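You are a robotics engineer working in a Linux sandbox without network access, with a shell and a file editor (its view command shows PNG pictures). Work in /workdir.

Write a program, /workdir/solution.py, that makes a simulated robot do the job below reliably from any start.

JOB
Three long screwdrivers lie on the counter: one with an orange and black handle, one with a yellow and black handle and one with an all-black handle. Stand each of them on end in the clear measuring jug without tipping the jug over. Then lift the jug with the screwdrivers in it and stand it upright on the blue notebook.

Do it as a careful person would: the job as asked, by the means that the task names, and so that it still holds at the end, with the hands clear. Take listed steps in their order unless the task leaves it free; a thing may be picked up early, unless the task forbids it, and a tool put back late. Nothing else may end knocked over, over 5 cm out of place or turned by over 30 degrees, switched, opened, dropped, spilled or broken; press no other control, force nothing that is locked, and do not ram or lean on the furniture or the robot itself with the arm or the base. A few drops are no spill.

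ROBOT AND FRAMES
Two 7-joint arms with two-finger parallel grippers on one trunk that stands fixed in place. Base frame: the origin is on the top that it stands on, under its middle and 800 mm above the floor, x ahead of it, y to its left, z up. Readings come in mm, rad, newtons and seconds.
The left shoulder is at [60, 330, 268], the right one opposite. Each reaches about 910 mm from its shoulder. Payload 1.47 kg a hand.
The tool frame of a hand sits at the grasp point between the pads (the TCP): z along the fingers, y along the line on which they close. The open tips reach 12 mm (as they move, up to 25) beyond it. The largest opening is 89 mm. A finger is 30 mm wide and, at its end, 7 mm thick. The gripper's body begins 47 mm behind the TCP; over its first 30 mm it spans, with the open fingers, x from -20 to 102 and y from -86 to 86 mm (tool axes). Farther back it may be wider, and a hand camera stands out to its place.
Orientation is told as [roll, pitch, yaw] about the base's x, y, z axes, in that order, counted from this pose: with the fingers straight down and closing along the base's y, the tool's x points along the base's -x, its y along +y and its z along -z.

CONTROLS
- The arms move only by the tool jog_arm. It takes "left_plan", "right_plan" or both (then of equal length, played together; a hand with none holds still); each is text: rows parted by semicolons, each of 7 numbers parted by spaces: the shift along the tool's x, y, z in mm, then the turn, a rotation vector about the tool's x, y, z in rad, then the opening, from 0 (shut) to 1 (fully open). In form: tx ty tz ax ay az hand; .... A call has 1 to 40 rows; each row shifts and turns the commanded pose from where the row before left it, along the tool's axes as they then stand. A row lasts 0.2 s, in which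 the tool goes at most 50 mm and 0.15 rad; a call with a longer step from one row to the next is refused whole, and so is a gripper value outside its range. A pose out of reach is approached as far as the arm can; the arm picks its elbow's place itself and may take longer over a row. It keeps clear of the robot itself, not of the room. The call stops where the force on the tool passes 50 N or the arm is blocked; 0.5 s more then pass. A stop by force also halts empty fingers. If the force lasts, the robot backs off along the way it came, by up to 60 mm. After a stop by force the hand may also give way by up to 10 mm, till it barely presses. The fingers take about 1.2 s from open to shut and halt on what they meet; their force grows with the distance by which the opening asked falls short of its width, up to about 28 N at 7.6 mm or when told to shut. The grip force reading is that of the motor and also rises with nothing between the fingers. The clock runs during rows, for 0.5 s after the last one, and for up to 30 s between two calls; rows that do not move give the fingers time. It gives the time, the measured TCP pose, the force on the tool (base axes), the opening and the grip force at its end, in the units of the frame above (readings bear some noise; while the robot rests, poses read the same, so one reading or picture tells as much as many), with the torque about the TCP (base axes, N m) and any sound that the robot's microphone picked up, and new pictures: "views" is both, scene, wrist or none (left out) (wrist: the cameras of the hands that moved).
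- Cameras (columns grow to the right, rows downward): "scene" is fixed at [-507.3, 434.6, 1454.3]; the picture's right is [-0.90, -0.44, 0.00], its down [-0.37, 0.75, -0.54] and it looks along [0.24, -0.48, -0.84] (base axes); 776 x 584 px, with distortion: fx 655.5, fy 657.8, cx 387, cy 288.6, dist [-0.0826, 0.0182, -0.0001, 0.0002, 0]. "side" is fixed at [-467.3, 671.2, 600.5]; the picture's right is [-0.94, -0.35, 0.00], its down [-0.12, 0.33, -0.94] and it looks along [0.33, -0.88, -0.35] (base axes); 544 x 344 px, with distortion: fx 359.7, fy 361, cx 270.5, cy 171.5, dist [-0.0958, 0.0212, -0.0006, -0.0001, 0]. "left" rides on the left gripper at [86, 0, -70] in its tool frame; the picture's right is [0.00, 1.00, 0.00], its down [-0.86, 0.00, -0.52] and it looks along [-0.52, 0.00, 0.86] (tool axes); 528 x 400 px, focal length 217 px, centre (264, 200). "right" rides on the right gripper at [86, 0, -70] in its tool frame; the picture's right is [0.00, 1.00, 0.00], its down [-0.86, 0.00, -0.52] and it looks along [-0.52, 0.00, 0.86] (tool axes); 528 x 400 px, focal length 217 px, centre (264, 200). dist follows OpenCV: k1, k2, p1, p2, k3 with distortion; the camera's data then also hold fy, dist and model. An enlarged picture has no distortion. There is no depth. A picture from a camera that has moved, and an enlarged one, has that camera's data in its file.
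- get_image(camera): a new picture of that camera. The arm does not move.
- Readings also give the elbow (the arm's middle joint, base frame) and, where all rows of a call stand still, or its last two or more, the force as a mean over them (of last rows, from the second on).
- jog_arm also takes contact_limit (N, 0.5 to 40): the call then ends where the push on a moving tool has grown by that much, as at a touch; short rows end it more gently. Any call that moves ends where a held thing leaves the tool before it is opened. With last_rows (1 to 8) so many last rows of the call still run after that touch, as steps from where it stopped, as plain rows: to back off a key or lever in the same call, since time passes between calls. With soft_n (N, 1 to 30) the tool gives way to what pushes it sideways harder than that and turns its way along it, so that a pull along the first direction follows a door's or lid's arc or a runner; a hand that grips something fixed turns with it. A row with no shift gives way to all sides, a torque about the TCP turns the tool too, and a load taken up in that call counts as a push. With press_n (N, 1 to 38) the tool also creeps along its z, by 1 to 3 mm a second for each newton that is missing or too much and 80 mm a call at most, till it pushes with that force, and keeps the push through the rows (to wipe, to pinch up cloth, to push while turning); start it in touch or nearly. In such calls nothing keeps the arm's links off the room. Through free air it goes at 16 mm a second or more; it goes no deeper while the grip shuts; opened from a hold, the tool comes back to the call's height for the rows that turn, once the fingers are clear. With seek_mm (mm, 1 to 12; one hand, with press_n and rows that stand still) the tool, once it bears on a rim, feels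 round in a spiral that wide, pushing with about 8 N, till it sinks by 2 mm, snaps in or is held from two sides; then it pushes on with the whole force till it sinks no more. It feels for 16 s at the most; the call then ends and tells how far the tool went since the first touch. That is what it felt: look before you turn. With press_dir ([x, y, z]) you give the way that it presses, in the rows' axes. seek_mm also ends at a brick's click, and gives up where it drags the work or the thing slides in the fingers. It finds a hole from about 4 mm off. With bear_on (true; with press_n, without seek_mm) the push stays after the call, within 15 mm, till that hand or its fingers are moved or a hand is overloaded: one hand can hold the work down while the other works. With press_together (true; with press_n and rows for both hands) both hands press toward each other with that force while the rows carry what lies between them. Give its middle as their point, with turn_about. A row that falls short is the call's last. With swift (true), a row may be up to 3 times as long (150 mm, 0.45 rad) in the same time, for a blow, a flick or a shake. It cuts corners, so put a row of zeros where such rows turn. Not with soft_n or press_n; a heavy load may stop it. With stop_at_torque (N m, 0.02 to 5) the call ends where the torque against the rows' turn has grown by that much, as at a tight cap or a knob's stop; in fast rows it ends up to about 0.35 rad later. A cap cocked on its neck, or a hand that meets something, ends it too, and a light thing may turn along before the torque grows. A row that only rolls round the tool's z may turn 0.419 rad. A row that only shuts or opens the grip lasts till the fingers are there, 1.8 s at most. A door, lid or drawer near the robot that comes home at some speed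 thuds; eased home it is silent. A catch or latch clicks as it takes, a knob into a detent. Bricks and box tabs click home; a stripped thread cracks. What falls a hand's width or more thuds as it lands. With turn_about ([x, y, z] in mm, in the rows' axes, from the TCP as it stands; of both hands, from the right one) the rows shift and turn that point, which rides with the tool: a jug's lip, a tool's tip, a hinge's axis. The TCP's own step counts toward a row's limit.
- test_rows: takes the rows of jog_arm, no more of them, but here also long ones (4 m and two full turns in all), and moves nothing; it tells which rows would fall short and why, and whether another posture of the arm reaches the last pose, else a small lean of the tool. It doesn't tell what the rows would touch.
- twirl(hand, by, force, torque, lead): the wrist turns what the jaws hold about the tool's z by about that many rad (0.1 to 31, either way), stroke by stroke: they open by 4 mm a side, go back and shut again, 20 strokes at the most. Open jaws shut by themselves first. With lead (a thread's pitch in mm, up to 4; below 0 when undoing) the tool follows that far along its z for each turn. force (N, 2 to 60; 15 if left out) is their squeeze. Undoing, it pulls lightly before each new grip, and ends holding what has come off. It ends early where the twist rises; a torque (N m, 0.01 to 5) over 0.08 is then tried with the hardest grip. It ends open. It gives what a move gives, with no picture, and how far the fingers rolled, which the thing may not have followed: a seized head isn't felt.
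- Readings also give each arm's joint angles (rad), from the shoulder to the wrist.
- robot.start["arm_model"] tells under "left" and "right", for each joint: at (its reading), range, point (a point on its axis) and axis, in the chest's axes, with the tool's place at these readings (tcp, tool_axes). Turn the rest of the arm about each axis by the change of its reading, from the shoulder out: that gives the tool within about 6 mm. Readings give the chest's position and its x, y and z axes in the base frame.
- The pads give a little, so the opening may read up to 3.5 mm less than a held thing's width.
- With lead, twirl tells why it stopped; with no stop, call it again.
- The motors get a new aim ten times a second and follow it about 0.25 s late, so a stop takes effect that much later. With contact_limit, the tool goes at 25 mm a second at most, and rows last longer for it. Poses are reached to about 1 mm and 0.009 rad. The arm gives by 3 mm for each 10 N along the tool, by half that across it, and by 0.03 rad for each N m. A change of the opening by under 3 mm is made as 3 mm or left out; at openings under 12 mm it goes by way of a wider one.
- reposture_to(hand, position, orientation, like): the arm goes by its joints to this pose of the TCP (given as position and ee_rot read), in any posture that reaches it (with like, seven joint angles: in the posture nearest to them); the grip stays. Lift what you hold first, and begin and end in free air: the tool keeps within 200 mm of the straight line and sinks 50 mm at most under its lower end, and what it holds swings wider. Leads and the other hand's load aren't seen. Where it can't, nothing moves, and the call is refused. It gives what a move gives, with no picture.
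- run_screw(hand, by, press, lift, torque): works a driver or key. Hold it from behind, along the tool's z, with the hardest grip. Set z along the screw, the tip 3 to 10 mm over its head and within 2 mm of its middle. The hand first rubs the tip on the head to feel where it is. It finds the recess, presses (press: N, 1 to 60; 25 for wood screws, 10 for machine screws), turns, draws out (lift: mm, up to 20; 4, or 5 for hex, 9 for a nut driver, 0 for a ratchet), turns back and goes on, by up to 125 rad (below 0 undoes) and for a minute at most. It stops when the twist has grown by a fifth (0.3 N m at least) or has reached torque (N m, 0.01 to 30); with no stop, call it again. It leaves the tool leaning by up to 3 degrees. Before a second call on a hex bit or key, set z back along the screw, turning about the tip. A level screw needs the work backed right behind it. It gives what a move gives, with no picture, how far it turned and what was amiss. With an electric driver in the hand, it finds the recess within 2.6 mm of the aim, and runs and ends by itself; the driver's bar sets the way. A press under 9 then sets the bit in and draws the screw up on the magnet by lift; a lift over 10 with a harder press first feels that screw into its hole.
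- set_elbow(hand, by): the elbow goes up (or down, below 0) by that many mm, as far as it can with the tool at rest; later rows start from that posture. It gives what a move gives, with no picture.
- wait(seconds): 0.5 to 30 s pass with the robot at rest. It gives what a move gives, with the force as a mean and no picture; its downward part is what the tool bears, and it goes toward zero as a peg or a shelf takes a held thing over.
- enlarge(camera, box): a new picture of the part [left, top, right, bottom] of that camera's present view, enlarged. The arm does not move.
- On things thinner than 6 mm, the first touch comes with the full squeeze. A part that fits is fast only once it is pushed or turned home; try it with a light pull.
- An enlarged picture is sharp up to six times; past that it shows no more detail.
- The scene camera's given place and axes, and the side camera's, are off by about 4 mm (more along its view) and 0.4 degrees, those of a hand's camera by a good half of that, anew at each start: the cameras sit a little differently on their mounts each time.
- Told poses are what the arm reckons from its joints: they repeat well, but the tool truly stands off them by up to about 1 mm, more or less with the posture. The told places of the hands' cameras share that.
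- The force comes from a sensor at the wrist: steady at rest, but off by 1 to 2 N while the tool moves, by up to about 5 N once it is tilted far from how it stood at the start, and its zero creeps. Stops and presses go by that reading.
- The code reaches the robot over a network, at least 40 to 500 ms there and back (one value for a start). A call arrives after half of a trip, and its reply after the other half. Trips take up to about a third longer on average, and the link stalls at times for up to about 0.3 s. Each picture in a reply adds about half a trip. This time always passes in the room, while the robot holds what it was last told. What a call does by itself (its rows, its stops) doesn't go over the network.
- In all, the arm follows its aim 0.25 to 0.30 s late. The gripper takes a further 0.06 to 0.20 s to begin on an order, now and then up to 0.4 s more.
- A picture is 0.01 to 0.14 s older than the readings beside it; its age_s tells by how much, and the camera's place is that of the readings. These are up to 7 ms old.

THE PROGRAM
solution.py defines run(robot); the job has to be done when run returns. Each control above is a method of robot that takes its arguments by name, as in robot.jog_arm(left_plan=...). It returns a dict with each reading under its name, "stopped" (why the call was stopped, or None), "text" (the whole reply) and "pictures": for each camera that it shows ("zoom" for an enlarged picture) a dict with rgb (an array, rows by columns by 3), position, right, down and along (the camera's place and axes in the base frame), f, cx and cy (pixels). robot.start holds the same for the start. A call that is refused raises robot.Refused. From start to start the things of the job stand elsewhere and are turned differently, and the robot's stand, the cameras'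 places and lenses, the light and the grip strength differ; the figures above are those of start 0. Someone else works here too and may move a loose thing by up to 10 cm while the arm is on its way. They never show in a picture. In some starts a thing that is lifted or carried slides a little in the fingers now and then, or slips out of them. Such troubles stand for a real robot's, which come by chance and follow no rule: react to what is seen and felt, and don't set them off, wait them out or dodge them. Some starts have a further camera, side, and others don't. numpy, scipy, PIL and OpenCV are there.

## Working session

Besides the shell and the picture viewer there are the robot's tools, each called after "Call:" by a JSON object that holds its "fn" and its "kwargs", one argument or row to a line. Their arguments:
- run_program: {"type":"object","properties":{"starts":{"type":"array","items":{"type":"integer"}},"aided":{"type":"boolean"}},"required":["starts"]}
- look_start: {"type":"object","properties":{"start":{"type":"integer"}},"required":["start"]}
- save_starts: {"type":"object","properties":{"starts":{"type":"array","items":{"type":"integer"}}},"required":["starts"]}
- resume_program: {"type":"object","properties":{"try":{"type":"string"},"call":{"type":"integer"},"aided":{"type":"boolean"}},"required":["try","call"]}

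Start 0 reads:
clock: 0.0
left_position: [389.5, -41.8, 336.0]
left_ee_rot: [0.0, 0.0, 0.0]
left_wrist_force: [0.0, 0.0, 0.0]
left_torque: [0.0, 0.0, 0.0]
left_finger_gap: 88.8
left_grip_force: 0.0
left_joint angles: [0.738, 0.063, 0.113, 1.658, -0.007, 1.421, -2.29]
left_elbow: [108.0, 277.9, 557.1]
right_position: [359.5, -527.1, 364.3]
right_ee_rot: [0.0, 0.0, 0.0]
right_wrist_force: [0.0, 0.0, 0.0]
right_torque: [0.0, 0.0, 0.0]
right_finger_gap: 88.8
right_grip_force: 0.0
right_joint angles: [-0.998, -0.424, 0.319, 2.039, 0.129, 1.508, 2.429]
right_elbow: [33.0, -257.9, 556.3]
chest position: [-0.0, -0.1, 268.0]
chest axes: [[1.0, 0.0, 0.0], [0.0, 1.0, 0.0], [0.0, 0.0, 1.0]]
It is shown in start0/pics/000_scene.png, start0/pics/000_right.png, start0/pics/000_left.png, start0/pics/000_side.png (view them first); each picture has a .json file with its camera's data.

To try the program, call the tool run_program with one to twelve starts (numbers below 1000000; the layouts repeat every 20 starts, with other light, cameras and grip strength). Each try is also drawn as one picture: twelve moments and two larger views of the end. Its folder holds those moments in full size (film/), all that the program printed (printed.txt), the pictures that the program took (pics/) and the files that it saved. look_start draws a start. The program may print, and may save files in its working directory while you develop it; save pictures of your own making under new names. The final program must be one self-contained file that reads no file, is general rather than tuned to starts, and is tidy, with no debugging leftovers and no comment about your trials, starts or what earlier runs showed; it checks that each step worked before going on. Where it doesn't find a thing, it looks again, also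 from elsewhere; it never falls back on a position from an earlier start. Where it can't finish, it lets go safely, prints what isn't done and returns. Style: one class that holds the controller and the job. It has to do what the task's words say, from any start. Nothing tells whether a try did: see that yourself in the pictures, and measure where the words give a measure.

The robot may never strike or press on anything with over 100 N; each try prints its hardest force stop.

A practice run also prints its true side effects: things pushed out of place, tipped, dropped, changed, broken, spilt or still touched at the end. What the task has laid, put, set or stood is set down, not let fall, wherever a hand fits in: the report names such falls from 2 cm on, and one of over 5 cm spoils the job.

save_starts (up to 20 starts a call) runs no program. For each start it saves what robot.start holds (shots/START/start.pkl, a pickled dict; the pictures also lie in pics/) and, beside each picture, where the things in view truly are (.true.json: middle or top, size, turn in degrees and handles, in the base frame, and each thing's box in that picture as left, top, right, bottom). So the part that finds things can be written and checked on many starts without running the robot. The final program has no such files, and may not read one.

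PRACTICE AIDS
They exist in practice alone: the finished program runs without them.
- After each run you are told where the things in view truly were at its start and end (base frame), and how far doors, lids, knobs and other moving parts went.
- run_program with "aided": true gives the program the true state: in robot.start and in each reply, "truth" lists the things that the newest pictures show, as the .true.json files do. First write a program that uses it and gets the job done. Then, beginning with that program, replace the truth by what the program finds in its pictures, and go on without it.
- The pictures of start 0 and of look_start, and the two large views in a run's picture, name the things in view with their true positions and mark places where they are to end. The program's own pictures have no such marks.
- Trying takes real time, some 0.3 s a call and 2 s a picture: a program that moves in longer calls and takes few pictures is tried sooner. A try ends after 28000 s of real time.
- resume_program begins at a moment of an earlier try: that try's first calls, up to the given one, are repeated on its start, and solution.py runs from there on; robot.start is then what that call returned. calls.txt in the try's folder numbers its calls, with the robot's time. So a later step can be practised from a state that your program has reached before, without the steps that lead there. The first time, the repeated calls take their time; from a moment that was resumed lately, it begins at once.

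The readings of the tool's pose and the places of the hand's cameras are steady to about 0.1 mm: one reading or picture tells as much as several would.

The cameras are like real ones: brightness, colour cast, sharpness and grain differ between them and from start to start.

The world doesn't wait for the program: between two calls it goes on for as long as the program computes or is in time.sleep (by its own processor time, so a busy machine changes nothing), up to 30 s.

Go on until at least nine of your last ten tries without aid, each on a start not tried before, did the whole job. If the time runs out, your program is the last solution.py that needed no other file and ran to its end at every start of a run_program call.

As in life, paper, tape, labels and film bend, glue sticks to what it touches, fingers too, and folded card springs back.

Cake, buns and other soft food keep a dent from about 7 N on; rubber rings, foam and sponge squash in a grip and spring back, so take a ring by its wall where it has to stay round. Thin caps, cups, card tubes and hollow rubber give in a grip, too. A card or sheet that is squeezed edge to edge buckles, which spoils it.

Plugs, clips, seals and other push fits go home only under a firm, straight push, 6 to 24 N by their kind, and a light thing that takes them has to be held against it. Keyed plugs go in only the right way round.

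```bash
cd /workdir; ls -laR . | head -50; cat start0/pics/*.json; nproc; free -g; python3 -c "import cv2, scipy, numpy; print(cv2.__version__, scipy.__version__, numpy.__version__)"; pip list 2>/dev/null
```

```text
.:
total 16
drwxr-xr-x  4 agent agent 4096 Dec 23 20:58 .
drwxr-xr-x 22 root  root  4096 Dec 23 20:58 ..
drwxr-xr-x  2 agent agent 4096 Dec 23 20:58 pics
drwxr-xr-x  3 agent agent 4096 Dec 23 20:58 start0

./pics:
total 8
drwxr-xr-x 2 agent agent 4096 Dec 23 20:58 .
drwxr-xr-x 4 agent agent 4096 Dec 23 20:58 ..

./start0:
total 12
drwxr-xr-x 3 agent agent 4096 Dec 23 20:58 .
drwxr-xr-x 4 agent agent 4096 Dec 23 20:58 ..
drwxr-xr-x 2 agent agent 4096 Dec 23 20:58 pics

./start0/pics:
total 1352
drwxr-xr-x 2 agent agent   4096 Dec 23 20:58 .
drwxr-xr-x 3 agent agent   4096 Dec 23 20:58 ..
-rw-r--r-- 1 agent agent    192 Jan  1  1970 000_left.json
-rw-r--r-- 1 agent agent 302303 Jan  1  1970 000_left.png
-rw-r--r-- 1 agent agent    189 Jan  1  1970 000_right.json
-rw-r--r-- 1 agent agent 239091 Jan  1  1970 000_right.png
-rw-r--r-- 1 agent agent    277 Jan  1  1970 000_scene.json
-rw-r--r-- 1 agent agent 570433 Jan  1  1970 000_scene.png
-rw-r--r-- 1 agent agent    277 Jan  1  1970 000_side.json
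-rw-r--r-- 1 agent agent 239562 Jan  1  1970 000_side.png
{"position": [303.5, -41.2, 406.1], "right": [-0.0013, 1.0, 0.0004], "down": [0.8556, 0.0009, 0.5176], "along": [0.5176, 0.0011, -0.8556], "f": 217.1, "cx": 264.0, "cy": 200.0, "age_s": 0.117}{"position": [272.6, -527.4, 433.9], "right": [-0.0, 1.0, 0.0004], "down": [0.8554, -0.0002, 0.518], "along": [0.518, 0.0004, -0.8554], "f": 217.1, "cx": 264.0, "cy": 200.0, "age_s": 0.101}{"position": [-507.3, 434.6, 1454.3], "right": [-0.8967, -0.4427, 0.0], "down": [-0.3724, 0.7543, -0.5407], "along": [0.2394, -0.4848, -0.8412], "f": 655.5, "cx": 387.0, "cy": 288.6, "fy": 657.8, "dist": [-0.0826, 0.0182, -0.0001, 0.0002, 0], "model": "radial", "age_s": 0.111}{"position": [-467.3, 671.2, 600.5], "right": [-0.9362, -0.3515, 0.0], "down": [-0.1231, 0.3278, -0.9367], "along": [0.3292, -0.8769, -0.3502], "f": 359.7, "cx": 270.5, "cy": 171.5, "fy": 361.0, "dist": [-0.0958, 0.0212, -0.0006, -0.0001, 0], "model": "radial", "age_s": 0.121}2
               total        used        free      shared  buff/cache   available
Mem:               3           0           3           0           0           3
Swap:              0           0           0
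4.12.0 1.16.1 2.3.5
```

View /workdir/start0/pics/000_scene.png

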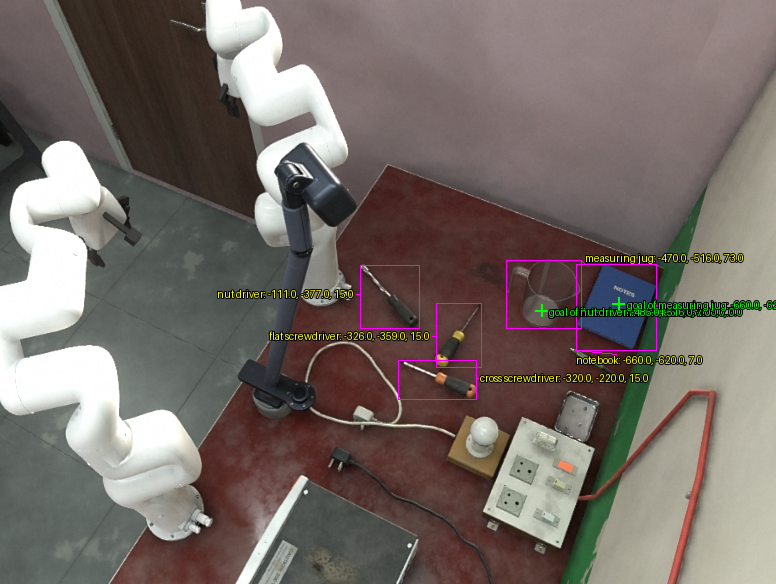

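View /workdir/start0/pics/000_right.png

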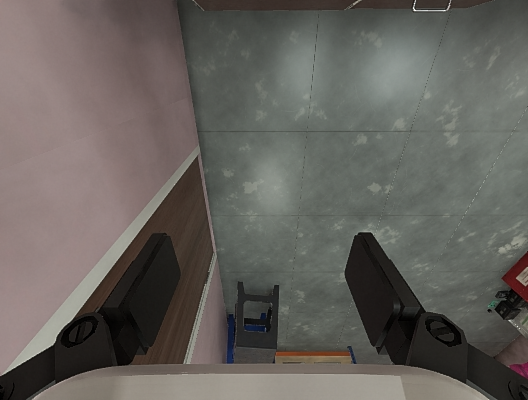

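View /workdir/start0/pics/000_left.png

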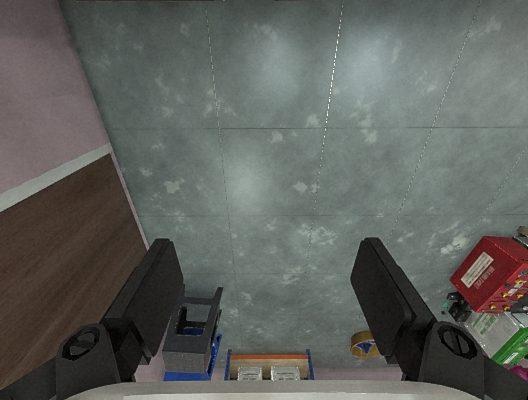

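View /workdir/start0/pics/000_side.png

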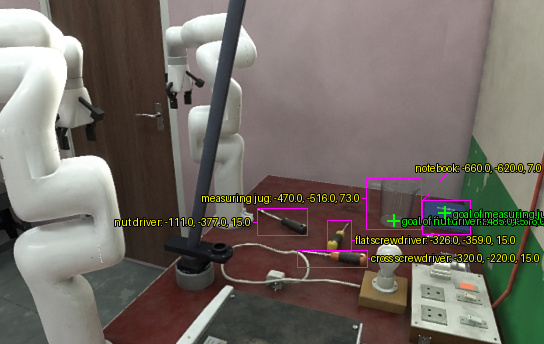

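Call:
{"fn": "save_starts", "kwargs": {
  "starts": [0,1,2,3,4,5,6,7,8,9,10,11,12,13,14,15,16,17,18,19]
}}

```text
shots/0: start.pkl, pics/000_scene.true.json, pics/000_right.true.json, pics/000_left.true.json, pics/000_side.true.json
shots/1: start.pkl, pics/000_scene.true.json, pics/000_right.true.json, pics/000_left.true.json, pics/000_side.true.json
shots/2: start.pkl, pics/000_scene.true.json, pics/000_right.true.json, pics/000_left.true.json, pics/000_side.true.json
shots/3: start.pkl, pics/000_scene.true.json, pics/000_right.true.json, pics/000_left.true.json, pics/000_side.true.json
shots/4: start.pkl, pics/000_scene.true.json, pics/000_right.true.json, pics/000_left.true.json, pics/000_side.true.json
shots/5: start.pkl, pics/000_scene.true.json, pics/000_right.true.json, pics/000_left.true.json, pics/000_side.true.json
shots/6: start.pkl, pics/000_scene.true.json, pics/000_right.true.json, pics/000_left.true.json, pics/000_side.true.json
shots/7: start.pkl, pics/000_scene.true.json, pics/000_right.true.json, pics/000_left.true.json, pics/000_side.true.json
shots/8: start.pkl, pics/000_scene.true.json, pics/000_right.true.json, pics/000_left.true.json, pics/000_side.true.json
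shots/9: start.pkl, pics/000_scene.true.json, pics/000_right.true.json, pics/000_left.true.json, pics/000_side.true.json
shots/10: start.pkl, pics/000_scene.true.json, pics/000_right.true.json, pics/000_left.true.json, pics/000_side.true.json
shots/11: start.pkl, pics/000_scene.true.json, pics/000_right.true.json, pics/000_left.true.json, pics/000_side.true.json
shots/12: start.pkl, pics/000_scene.true.json, pics/000_right.true.json, pics/000_left.true.json, pics/000_side.true.json
shots/13: start.pkl, pics/000_scene.true.json, pics/000_right.true.json, pics/000_left.true.json, pics/000_side.true.json
shots/14: start.pkl, pics/000_scene.true.json, pics/000_right.true.json, pics/000_left.true.json, pics/000_side.true.json
shots/15: start.pkl, pics/000_scene.true.json, pics/000_right.true.json, pics/000_left.true.json, pics/000_side.true.json
shots/16: start.pkl, pics/000_scene.true.json, pics/000_right.true.json, pics/000_left.true.json, pics/000_side.true.json
shots/17: start.pkl, pics/000_scene.true.json, pics/000_right.true.json, pics/000_left.true.json, pics/000_side.true.json
shots/18: start.pkl, pics/000_scene.true.json, pics/000_right.true.json, pics/000_left.true.json, pics/000_side.true.json
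shots/19: start.pkl, pics/000_scene.true.json, pics/000_right.true.json, pics/000_left.true.json, pics/000_side.true.json
```

```bash
cd /workdir; ls shots/0/pics; cat shots/0/pics/*.true.json; python3 -c "
import pickle
s=pickle.load(open('shots/0/start.pkl','rb'))
for k,v in s.items():
    if k=='pictures':
        for c,p in v.items(): print(c,{a:(b if a!='rgb' else b.shape) for a,b in p.items()})
    else: print(k,':',v)
"
```

```text
000_left.json
000_left.png
000_left.true.json
000_right.json
000_right.png
000_right.true.json
000_scene.json
000_scene.png
000_scene.true.json
000_side.json
000_side.png
000_side.true.json
{"time_s": 0.0, "things": [{"name": "cross screwdriver", "centre": [-320.0, -220.0, 15.0], "size": [204.0, 34.0, 31.0], "yaw": 0.0, "tilt": 0, "foot_top_z": [0.0, 31.0], "handles": [[-376.0, -220.0, 15.0]]}, {"name": "measuring jug", "centre": [-470.0, -516.0, 73.0], "size": [173.0, 120.0, 145.0], "yaw": 0.0, "tilt": 0, "foot_top_z": [0.0, 145.0], "handles": [[-390.0, -516.0, 80.0]]}, {"name": "flat screwdriver", "centre": [-326.0, -359.0, 15.0], "size": [214.0, 34.0, 31.0], "yaw": -96.0, "tilt": 0, "foot_top_z": [0.0, 31.0], "handles": [[-320.0, -299.0, 15.0]]}, {"name": "nut driver", "centre": [-111.0, -377.0, 15.0], "size": [229.0, 34.0, 30.0], "yaw": -26.0, "tilt": 0, "foot_top_z": [0.0, 30.0], "handles": [[-172.0, -347.0, 15.0]]}, {"name": "notebook", "centre": [-660.0, -620.0, 7.0], "size": [155.0, 210.0, 13.0], "yaw": 178.0, "tilt": 0, "foot_top_z": [0.0, 13.0]}]}{"time_s": 0.0, "things": [{"name": "cross screwdriver", "centre": [-320.0, -220.0, 15.0], "size": [204.0, 34.0, 31.0], "yaw": 0.0, "tilt": 0, "foot_top_z": [0.0, 31.0], "handles": [[-376.0, -220.0, 15.0]]}, {"name": "measuring jug", "centre": [-470.0, -516.0, 73.0], "size": [173.0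, 120.0, 145.0], "yaw": 0.0, "tilt": 0, "foot_top_z": [0.0, 145.0], "handles": [[-390.0, -516.0, 80.0]]}, {"name": "flat screwdriver", "centre": [-326.0, -359.0, 15.0], "size": [214.0, 34.0, 31.0], "yaw": -96.0, "tilt": 0, "foot_top_z": [0.0, 31.0], "handles": [[-320.0, -299.0, 15.0]]}, {"name": "nut driver", "centre": [-111.0, -377.0, 15.0], "size": [229.0, 34.0, 30.0], "yaw": -26.0, "tilt": 0, "foot_top_z": [0.0, 30.0], "handles": [[-172.0, -347.0, 15.0]]}, {"name": "notebook", "centre": [-660.0, -620.0, 7.0], "size": [155.0, 210.0, 13.0], "yaw": 178.0, "tilt": 0, "foot_top_z": [0.0, 13.0]}]}{"time_s": 0.0, "things": [{"name": "cross screwdriver", "centre": [-320.0, -220.0, 15.0], "size": [204.0, 34.0, 31.0], "yaw": 0.0, "tilt": 0, "foot_top_z": [0.0, 31.0], "handles": [[-376.0, -220.0, 15.0]], "box": [398, 360, 476, 399]}, {"name": "measuring jug", "centre": [-470.0, -516.0, 73.0], "size": [173.0, 120.0, 145.0], "yaw": 0.0, "tilt": 0, "foot_top_z": [0.0, 145.0], "handles": [[-390.0, -516.0, 80.0]], "box": [506, 260, 581, 328]}, {"name": "flat screwdriver", "centre": [-326.0, -359.0, 15.0], "size": [214.0, 34.0, 31.0], "yaw": -96.0, "tilt": 0, "foot_top_z": [0.0, 31.0], "handles": [[-320.0, -299.0, 15.0]], "box": [436, 303, 481, 367]}, {"name": "nut driver", "centre": [-111.0, -377.0, 15.0], "size": [229.0, 34.0, 30.0], "yaw": -26.0, "tilt": 0, "foot_top_z": [0.0, 30.0], "handles": [[-172.0, -347.0, 15.0]], "box": [360, 265, 419, 328]}, {"name": "notebook", "centre": [-660.0, -620.0, 7.0], "size": [155.0, 210.0, 13.0], "yaw": 178.0, "tilt": 0, "foot_top_z": [0.0, 13.0], "box": [576, 264, 656, 350]}]}{"time_s": 0.0, "things": [{"name": "cross screwdriver", "centre": [-320.0, -220.0, 15.0], "size": [204.0, 34.0, 31.0], "yaw": 0.0, "tilt": 0, "foot_top_z": [0.0, 31.0], "handles":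 [[-376.0, -220.0, 15.0]], "box": [297, 250, 367, 267]}, {"name": "measuring jug", "centre": [-470.0, -516.0, 73.0], "size": [173.0, 120.0, 145.0], "yaw": 0.0, "tilt": 0, "foot_top_z": [0.0, 145.0], "handles": [[-390.0, -516.0, 80.0]], "box": [366, 178, 421, 229]}, {"name": "flat screwdriver", "centre": [-326.0, -359.0, 15.0], "size": [214.0, 34.0, 31.0], "yaw": -96.0, "tilt": 0, "foot_top_z": [0.0, 31.0], "handles": [[-320.0, -299.0, 15.0]], "box": [327, 220, 351, 251]}, {"name": "nut driver", "centre": [-111.0, -377.0, 15.0], "size": [229.0, 34.0, 30.0], "yaw": -26.0, "tilt": 0, "foot_top_z": [0.0, 30.0], "handles": [[-172.0, -347.0, 15.0]], "box": [257, 208, 307, 235]}, {"name": "notebook", "centre": [-660.0, -620.0, 7.0], "size": [155.0, 210.0, 13.0], "yaw": 178.0, "tilt": 0, "foot_top_z": [0.0, 13.0], "box": [422, 200, 470, 234]}]}stopped : None
text : clock: 0.0
left_position: [389.5, -41.8, 336.0]
left_ee_rot: [0.0, 0.0, 0.0]
left_wrist_force: [0.0, 0.0, 0.0]
left_torque: [0.0, 0.0, 0.0]
left_finger_gap: 88.8
left_grip_force: 0.0
left_joint angles: [0.738, 0.063, 0.113, 1.658, -0.007, 1.421, -2.29]
left_elbow: [108.0, 277.9, 557.1]
right_position: [359.5, -527.1, 364.3]
right_ee_rot: [0.0, 0.0, 0.0]
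right_wrist_force: [0.0, 0.0, 0.0]
right_torque: [0.0, 0.0, 0.0]
right_finger_gap: 88.8
right_grip_force: 0.0
right_joint angles: [-0.998, -0.424, 0.319, 2.039, 0.129, 1.508, 2.429]
right_elbow: [33.0, -257.9, 556.3]
chest position: [-0.0, -0.1, 268.0]
chest axes: [[1.0, 0.0, 0.0], [0.0, 1.0, 0.0], [0.0, 0.0, 1.0]]
clock : 0.0
left_position : [389.5, -41.8, 336.0]
left_ee_rot : [0.0, 0.0, 0.0]
left_wrist_force : [0.0, 0.0, 0.0]
left_torque : [0.0, 0.0, 0.0]
left_finger_gap : 88.8
left_grip_force : 0.0
left_joint angles : [0.738, 0.063, 0.113, 1.658, -0.007, 1.421, -2.29]
left_elbow : [108.0, 277.9, 557.1]
right_position : [359.5, -527.1, 364.3]
right_ee_rot : [0.0, 0.0, 0.0]
right_wrist_force : [0.0, 0.0, 0.0]
right_torque : [0.0, 0.0, 0.0]
right_finger_gap : 88.8
right_grip_force : 0.0
right_joint angles : [-0.998, -0.424, 0.319, 2.039, 0.129, 1.508, 2.429]
right_elbow : [33.0, -257.9, 556.3]
chest position : [-0.0, -0.1, 268.0]
chest axes : [[1.0, 0.0, 0.0], [0.0, 1.0, 0.0], [0.0, 0.0, 1.0]]
scene {'position': array([-507.3,  434.6, 1454.3]), 'right': array([-0.8967, -0.4427,  0.    ]), 'down': array([-0.3724,  0.7543, -0.5407]), 'along': array([ 0.2394, -0.4848, -0.8412]), 'f': 655.5, 'cx': 387.0, 'cy': 288.6, 'fy': 657.8, 'dist': array([-0.0826,  0.0182, -0.0001,  0.0002,  0.    ]), 'model': 'radial', 'age_s': 0.111, 'rgb': (584, 776, 3)}
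right {'position': array([ 272.6, -527.4,  433.9]), 'right': array([-0.e+00,  1.e+00,  4.e-04]), 'down': array([ 8.554e-01, -2.000e-04,  5.180e-01]), 'along': array([ 5.180e-01,  4.000e-04, -8.554e-01]), 'f': 217.1, 'cx': 264.0, 'cy': 200.0, 'age_s': 0.101, 'rgb': (400, 528, 3)}
left {'position': array([303.5, -41.2, 406.1]), 'right': array([-1.3e-03,  1.0e+00,  4.0e-04]), 'down': array([0.8556, 0.0009, 0.5176]), 'along': array([ 0.5176,  0.0011, -0.8556]), 'f': 217.1, 'cx': 264.0, 'cy': 200.0, 'age_s': 0.117, 'rgb': (400, 528, 3)}
side {'position': array([-467.3,  671.2,  600.5]), 'right': array([-0.9362, -0.3515,  0.    ]), 'down': array([-0.1231,  0.3278, -0.9367]), 'along': array([ 0.3292, -0.8769, -0.3502]), 'f': 359.7, 'cx': 270.5, 'cy': 171.5, 'fy': 361.0, 'dist': array([-0.0958,  0.0212, -0.0006, -0.0001,  0.    ]), 'model': 'radial', 'age_s': 0.121, 'rgb': (344, 544, 3)}
arm_model : {'left': {'at': [0.7374, 0.06213, 0.11275, 1.65841, -0.00733, 1.42122, -2.2904], 'range': [[-3.05433, 3.05433], [-2.02458, 2.05949], [-3.05433, 3.05433], [-0.05236, 3.15905], [-3.05433, 3.05433], [-1.65806, 3.10669], [-3.05433, 3.05433]], 'point': [[60.0, 330.0, 0.0], [60.0, 330.0, 0.0], [73.5, 317.8, 292.5], [108.0, 278.4, 289.2], [339.3, 15.4, 314.9], [339.3, 15.4, 314.9], [389.4, -41.8, 217.9]], 'axis': [[0.0, 0.0, -1.0], [0.6724, 0.7402, 0.0], [-0.046, 0.0418, -0.9981], [0.7513, 0.6599, -0.007], [-0.6518, 0.7436, 0.1488], [0.752, 0.6592, 0.0002], [-0.0002, 0.0, 1.0]], 'slides': [False, False, False, False, False, False, False], 'tcp': [389.5, -41.8, 68.1], 'tool_axes': [[-1.0, -0.0001, -0.0002], [-0.0001, 1.0, 0.0], [0.0002, 0.0, -1.0]]}, 'right': {'at': [-0.99885, -0.42359, 0.32009, 2.03767, 0.12985, 1.50814, 2.4288], 'range': [[-3.05433, 3.05433], [-2.02458, 2.05949], [-3.05433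, 3.05433], [-0.05236, 3.15905], [-3.05433, 3.05433], [-1.65806, 3.10669], [-3.05433, 3.05433]], 'point': [[60.0, -330.0, 0.0], [60.0, -330.0, 0.0], [-5.2, -228.7, 267.1], [33.3, -258.0, 287.6], [301.9, -477.2, 343.1], [301.9, -477.2, 343.1], [359.4, -527.0, 246.1]], 'axis': [[0.0, 0.0, 1.0], [0.8409, 0.5412, 0.0], [-0.2225, 0.3457, 0.9116], [0.6429, 0.755, -0.1294], [0.7546, -0.6532, -0.062], [0.6545, 0.7561, -0.0001], [0.0004, -0.0005, -1.0]], 'slides': [False, False, False, False, False, False, False], 'tcp': [359.5, -527.1, 96.3], 'tool_axes': [[-1.0, 0.0006, -0.0004], [0.0006, 1.0, -0.0005], [0.0004, -0.0005, -1.0]]}}
```

```bash
cd /workdir; python3 -c "
import pickle,json,numpy as np,cv2
ims=[]
for i in range(20):
    s=pickle.load(open(f'shots/{i}/start.pkl','rb'))
    p=s['pictures']['scene']
    print(i,list(s['pictures']),p['position'],p['along'],p['rgb'].shape,p['f'],s['left_position'],s['right_position'],s['chest position'] if 'chest position' in s else '')
    ims.append(cv2.resize(p['rgb'][...,::-1],(776,584)))
import os; os.makedirs('my',exist_ok=True)
for k in range(5):
    a=ims[4*k:4*k+4]
    cv2.imwrite(f'my/m{k}.png',np.vstack([np.hstack(a[:2]),np.hstack(a[2:])]))
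"
```

```text
0 ['scene', 'right', 'left', 'side'] [-507.3  434.6 1454.3] [ 0.2394 -0.4848 -0.8412] (584, 776, 3) 655.5 [389.5, -41.8, 336.0] [359.5, -527.1, 364.3] [-0.0, -0.1, 268.0]
1 ['scene', 'right', 'left', 'side'] [-627.8  441.3  878.6] [ 0.4414 -0.6246 -0.6442] (584, 776, 3) 496.7 [462.5, -5.4, 368.3] [349.7, -533.7, 373.3] [-0.2, -0.0, 267.9]
2 ['scene', 'right', 'left', 'side'] [-221.3  838.8  949.2] [ 0.5787 -0.3373 -0.7425] (584, 776, 3) 721.3 [411.1, 482.2, 394.7] [317.6, 44.7, 403.9] [-0.1, -0.0, 268.1]
3 ['scene', 'right', 'left', 'side'] [-173.8  888.6 1074.4] [ 0.4558 -0.4095 -0.7903] (584, 776, 3) 648.9 [370.5, 423.9, 421.8] [316.9, 46.2, 392.2] [0.1, -0.2, 268.3]
4 ['scene', 'right', 'left', 'side'] [ 511.2 -146.1 1029.9] [-0.1436  0.5213 -0.8412] (584, 776, 3) 682.5 [357.6, 503.1, 385.1] [315.1, 57.2, 399.8] [0.0, -0.2, 268.1]
5 ['scene', 'right', 'left', 'side'] [-255.   364.6 1187.9] [ 0.1389 -0.5468 -0.8257] (584, 776, 3) 612.5 [315.4, -51.7, 374.3] [404.5, -483.6, 389.8] [0.0, -0.1, 268.0]
6 ['scene', 'right', 'left', 'side'] [ 602.  -660.8  998.6] [-0.2443  0.5506 -0.7982] (584, 776, 3) 690.3 [347.2, 181.5, 428.5] [368.4, -131.4, 410.7] [-0.0, -0.1, 268.1]
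7 ['scene', 'right', 'left', 'side'] [ 544.  -435.3  999.8] [-0.2167  0.6251 -0.7499] (584, 776, 3) 711.4 [398.5, 425.1, 381.8] [316.9, 47.0, 399.7] [-0.1, 0.2, 268.1]
8 ['scene', 'right', 'left', 'side'] [ 484.  -413.   876.3] [-0.1748  0.7388 -0.6509] (584, 776, 3) 678.9 [348.6, 490.8, 427.5] [317.3, 43.9, 402.6] [-0.1, -0.1, 268.0]
9 ['scene', 'right', 'left', 'side'] [ 543.4 -316.1  935.5] [-0.1921  0.6371 -0.7465] (584, 776, 3) 721.3 [341.2, 435.3, 380.5] [319.5, 26.2, 456.8] [-0.2, -0.0, 267.9]
10 ['scene', 'right', 'left', 'side'] [ 484.5 -474.4  908.8] [-0.1594  0.6605 -0.7337] (584, 776, 3) 721.3 [340.0, 438.5, 408.6] [391.7, -10.0, 395.1] [0.1, 0.1, 268.2]
11 ['scene', 'right', 'left', 'side'] [-860.9  495.9 1021.8] [ 0.7985 -0.1145 -0.591 ] (584, 776, 3) 721.3 [411.7, 466.3, 392.3] [317.2, 44.8, 390.2] [-0.0, 0.0, 267.9]
12 ['scene', 'right', 'left', 'side'] [  72.1  889.  1063.6] [ 0.2955 -0.4489 -0.8433] (584, 776, 3) 685.8 [393.5, 417.7, 382.1] [318.9, 31.2, 420.7] [0.0, -0.0, 268.0]
13 ['scene', 'right', 'left', 'side'] [-156.   930.9  938.7] [ 0.438  -0.4545 -0.7756] (584, 776, 3) 674.1 [350.5, 536.3, 373.8] [319.5, 25.9, 454.1] [0.0, -0.1, 267.9]
14 ['scene', 'right', 'left', 'side'] [ 609.4 -323.4  881.2] [-0.3413  0.6656 -0.6637] (584, 776, 3) 711.1 [371.9, 395.6, 433.3] [390.6, 21.2, 400.2] [0.2, -0.1, 268.0]
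15 ['scene', 'right', 'left', 'side'] [-315.9  872.2 1363.1] [ 0.4663 -0.3064 -0.8298] (584, 776, 3) 721.3 [357.5, 380.4, 361.7] [314.9, 60.8, 404.1] [0.0, -0.1, 268.0]
16 ['scene', 'right', 'left', 'side'] [ 569.7 -655.3  906.5] [-0.2426  0.6542 -0.7164] (584, 776, 3) 683.0 [354.6, 166.6, 443.9] [377.7, -103.8, 418.6] [-0.2, -0.0, 268.0]
17 ['scene', 'right', 'left', 'side'] [ 551.6 -780.6  949.1] [-0.1836  0.8105 -0.5562] (584, 776, 3) 721.3 [305.2, 410.0, 465.4] [387.4, 54.4, 335.5] [0.0, -0.1, 267.8]
18 ['scene', 'right', 'left', 'side'] [ 445.4 -688.1  953. ] [-0.1222  0.6448 -0.7545] (584, 776, 3) 721.3 [364.1, 144.1, 431.2] [366.8, -136.6, 409.5] [-0.1, 0.1, 268.2]
19 ['scene', 'right', 'left', 'side'] [ 459.4 -529.6  729.8] [-0.1872  0.8004 -0.5695] (584, 776, 3) 678.3 [349.7, 493.7, 405.8] [314.8, 56.2, 397.5] [0.2, -0.1, 267.9]
```

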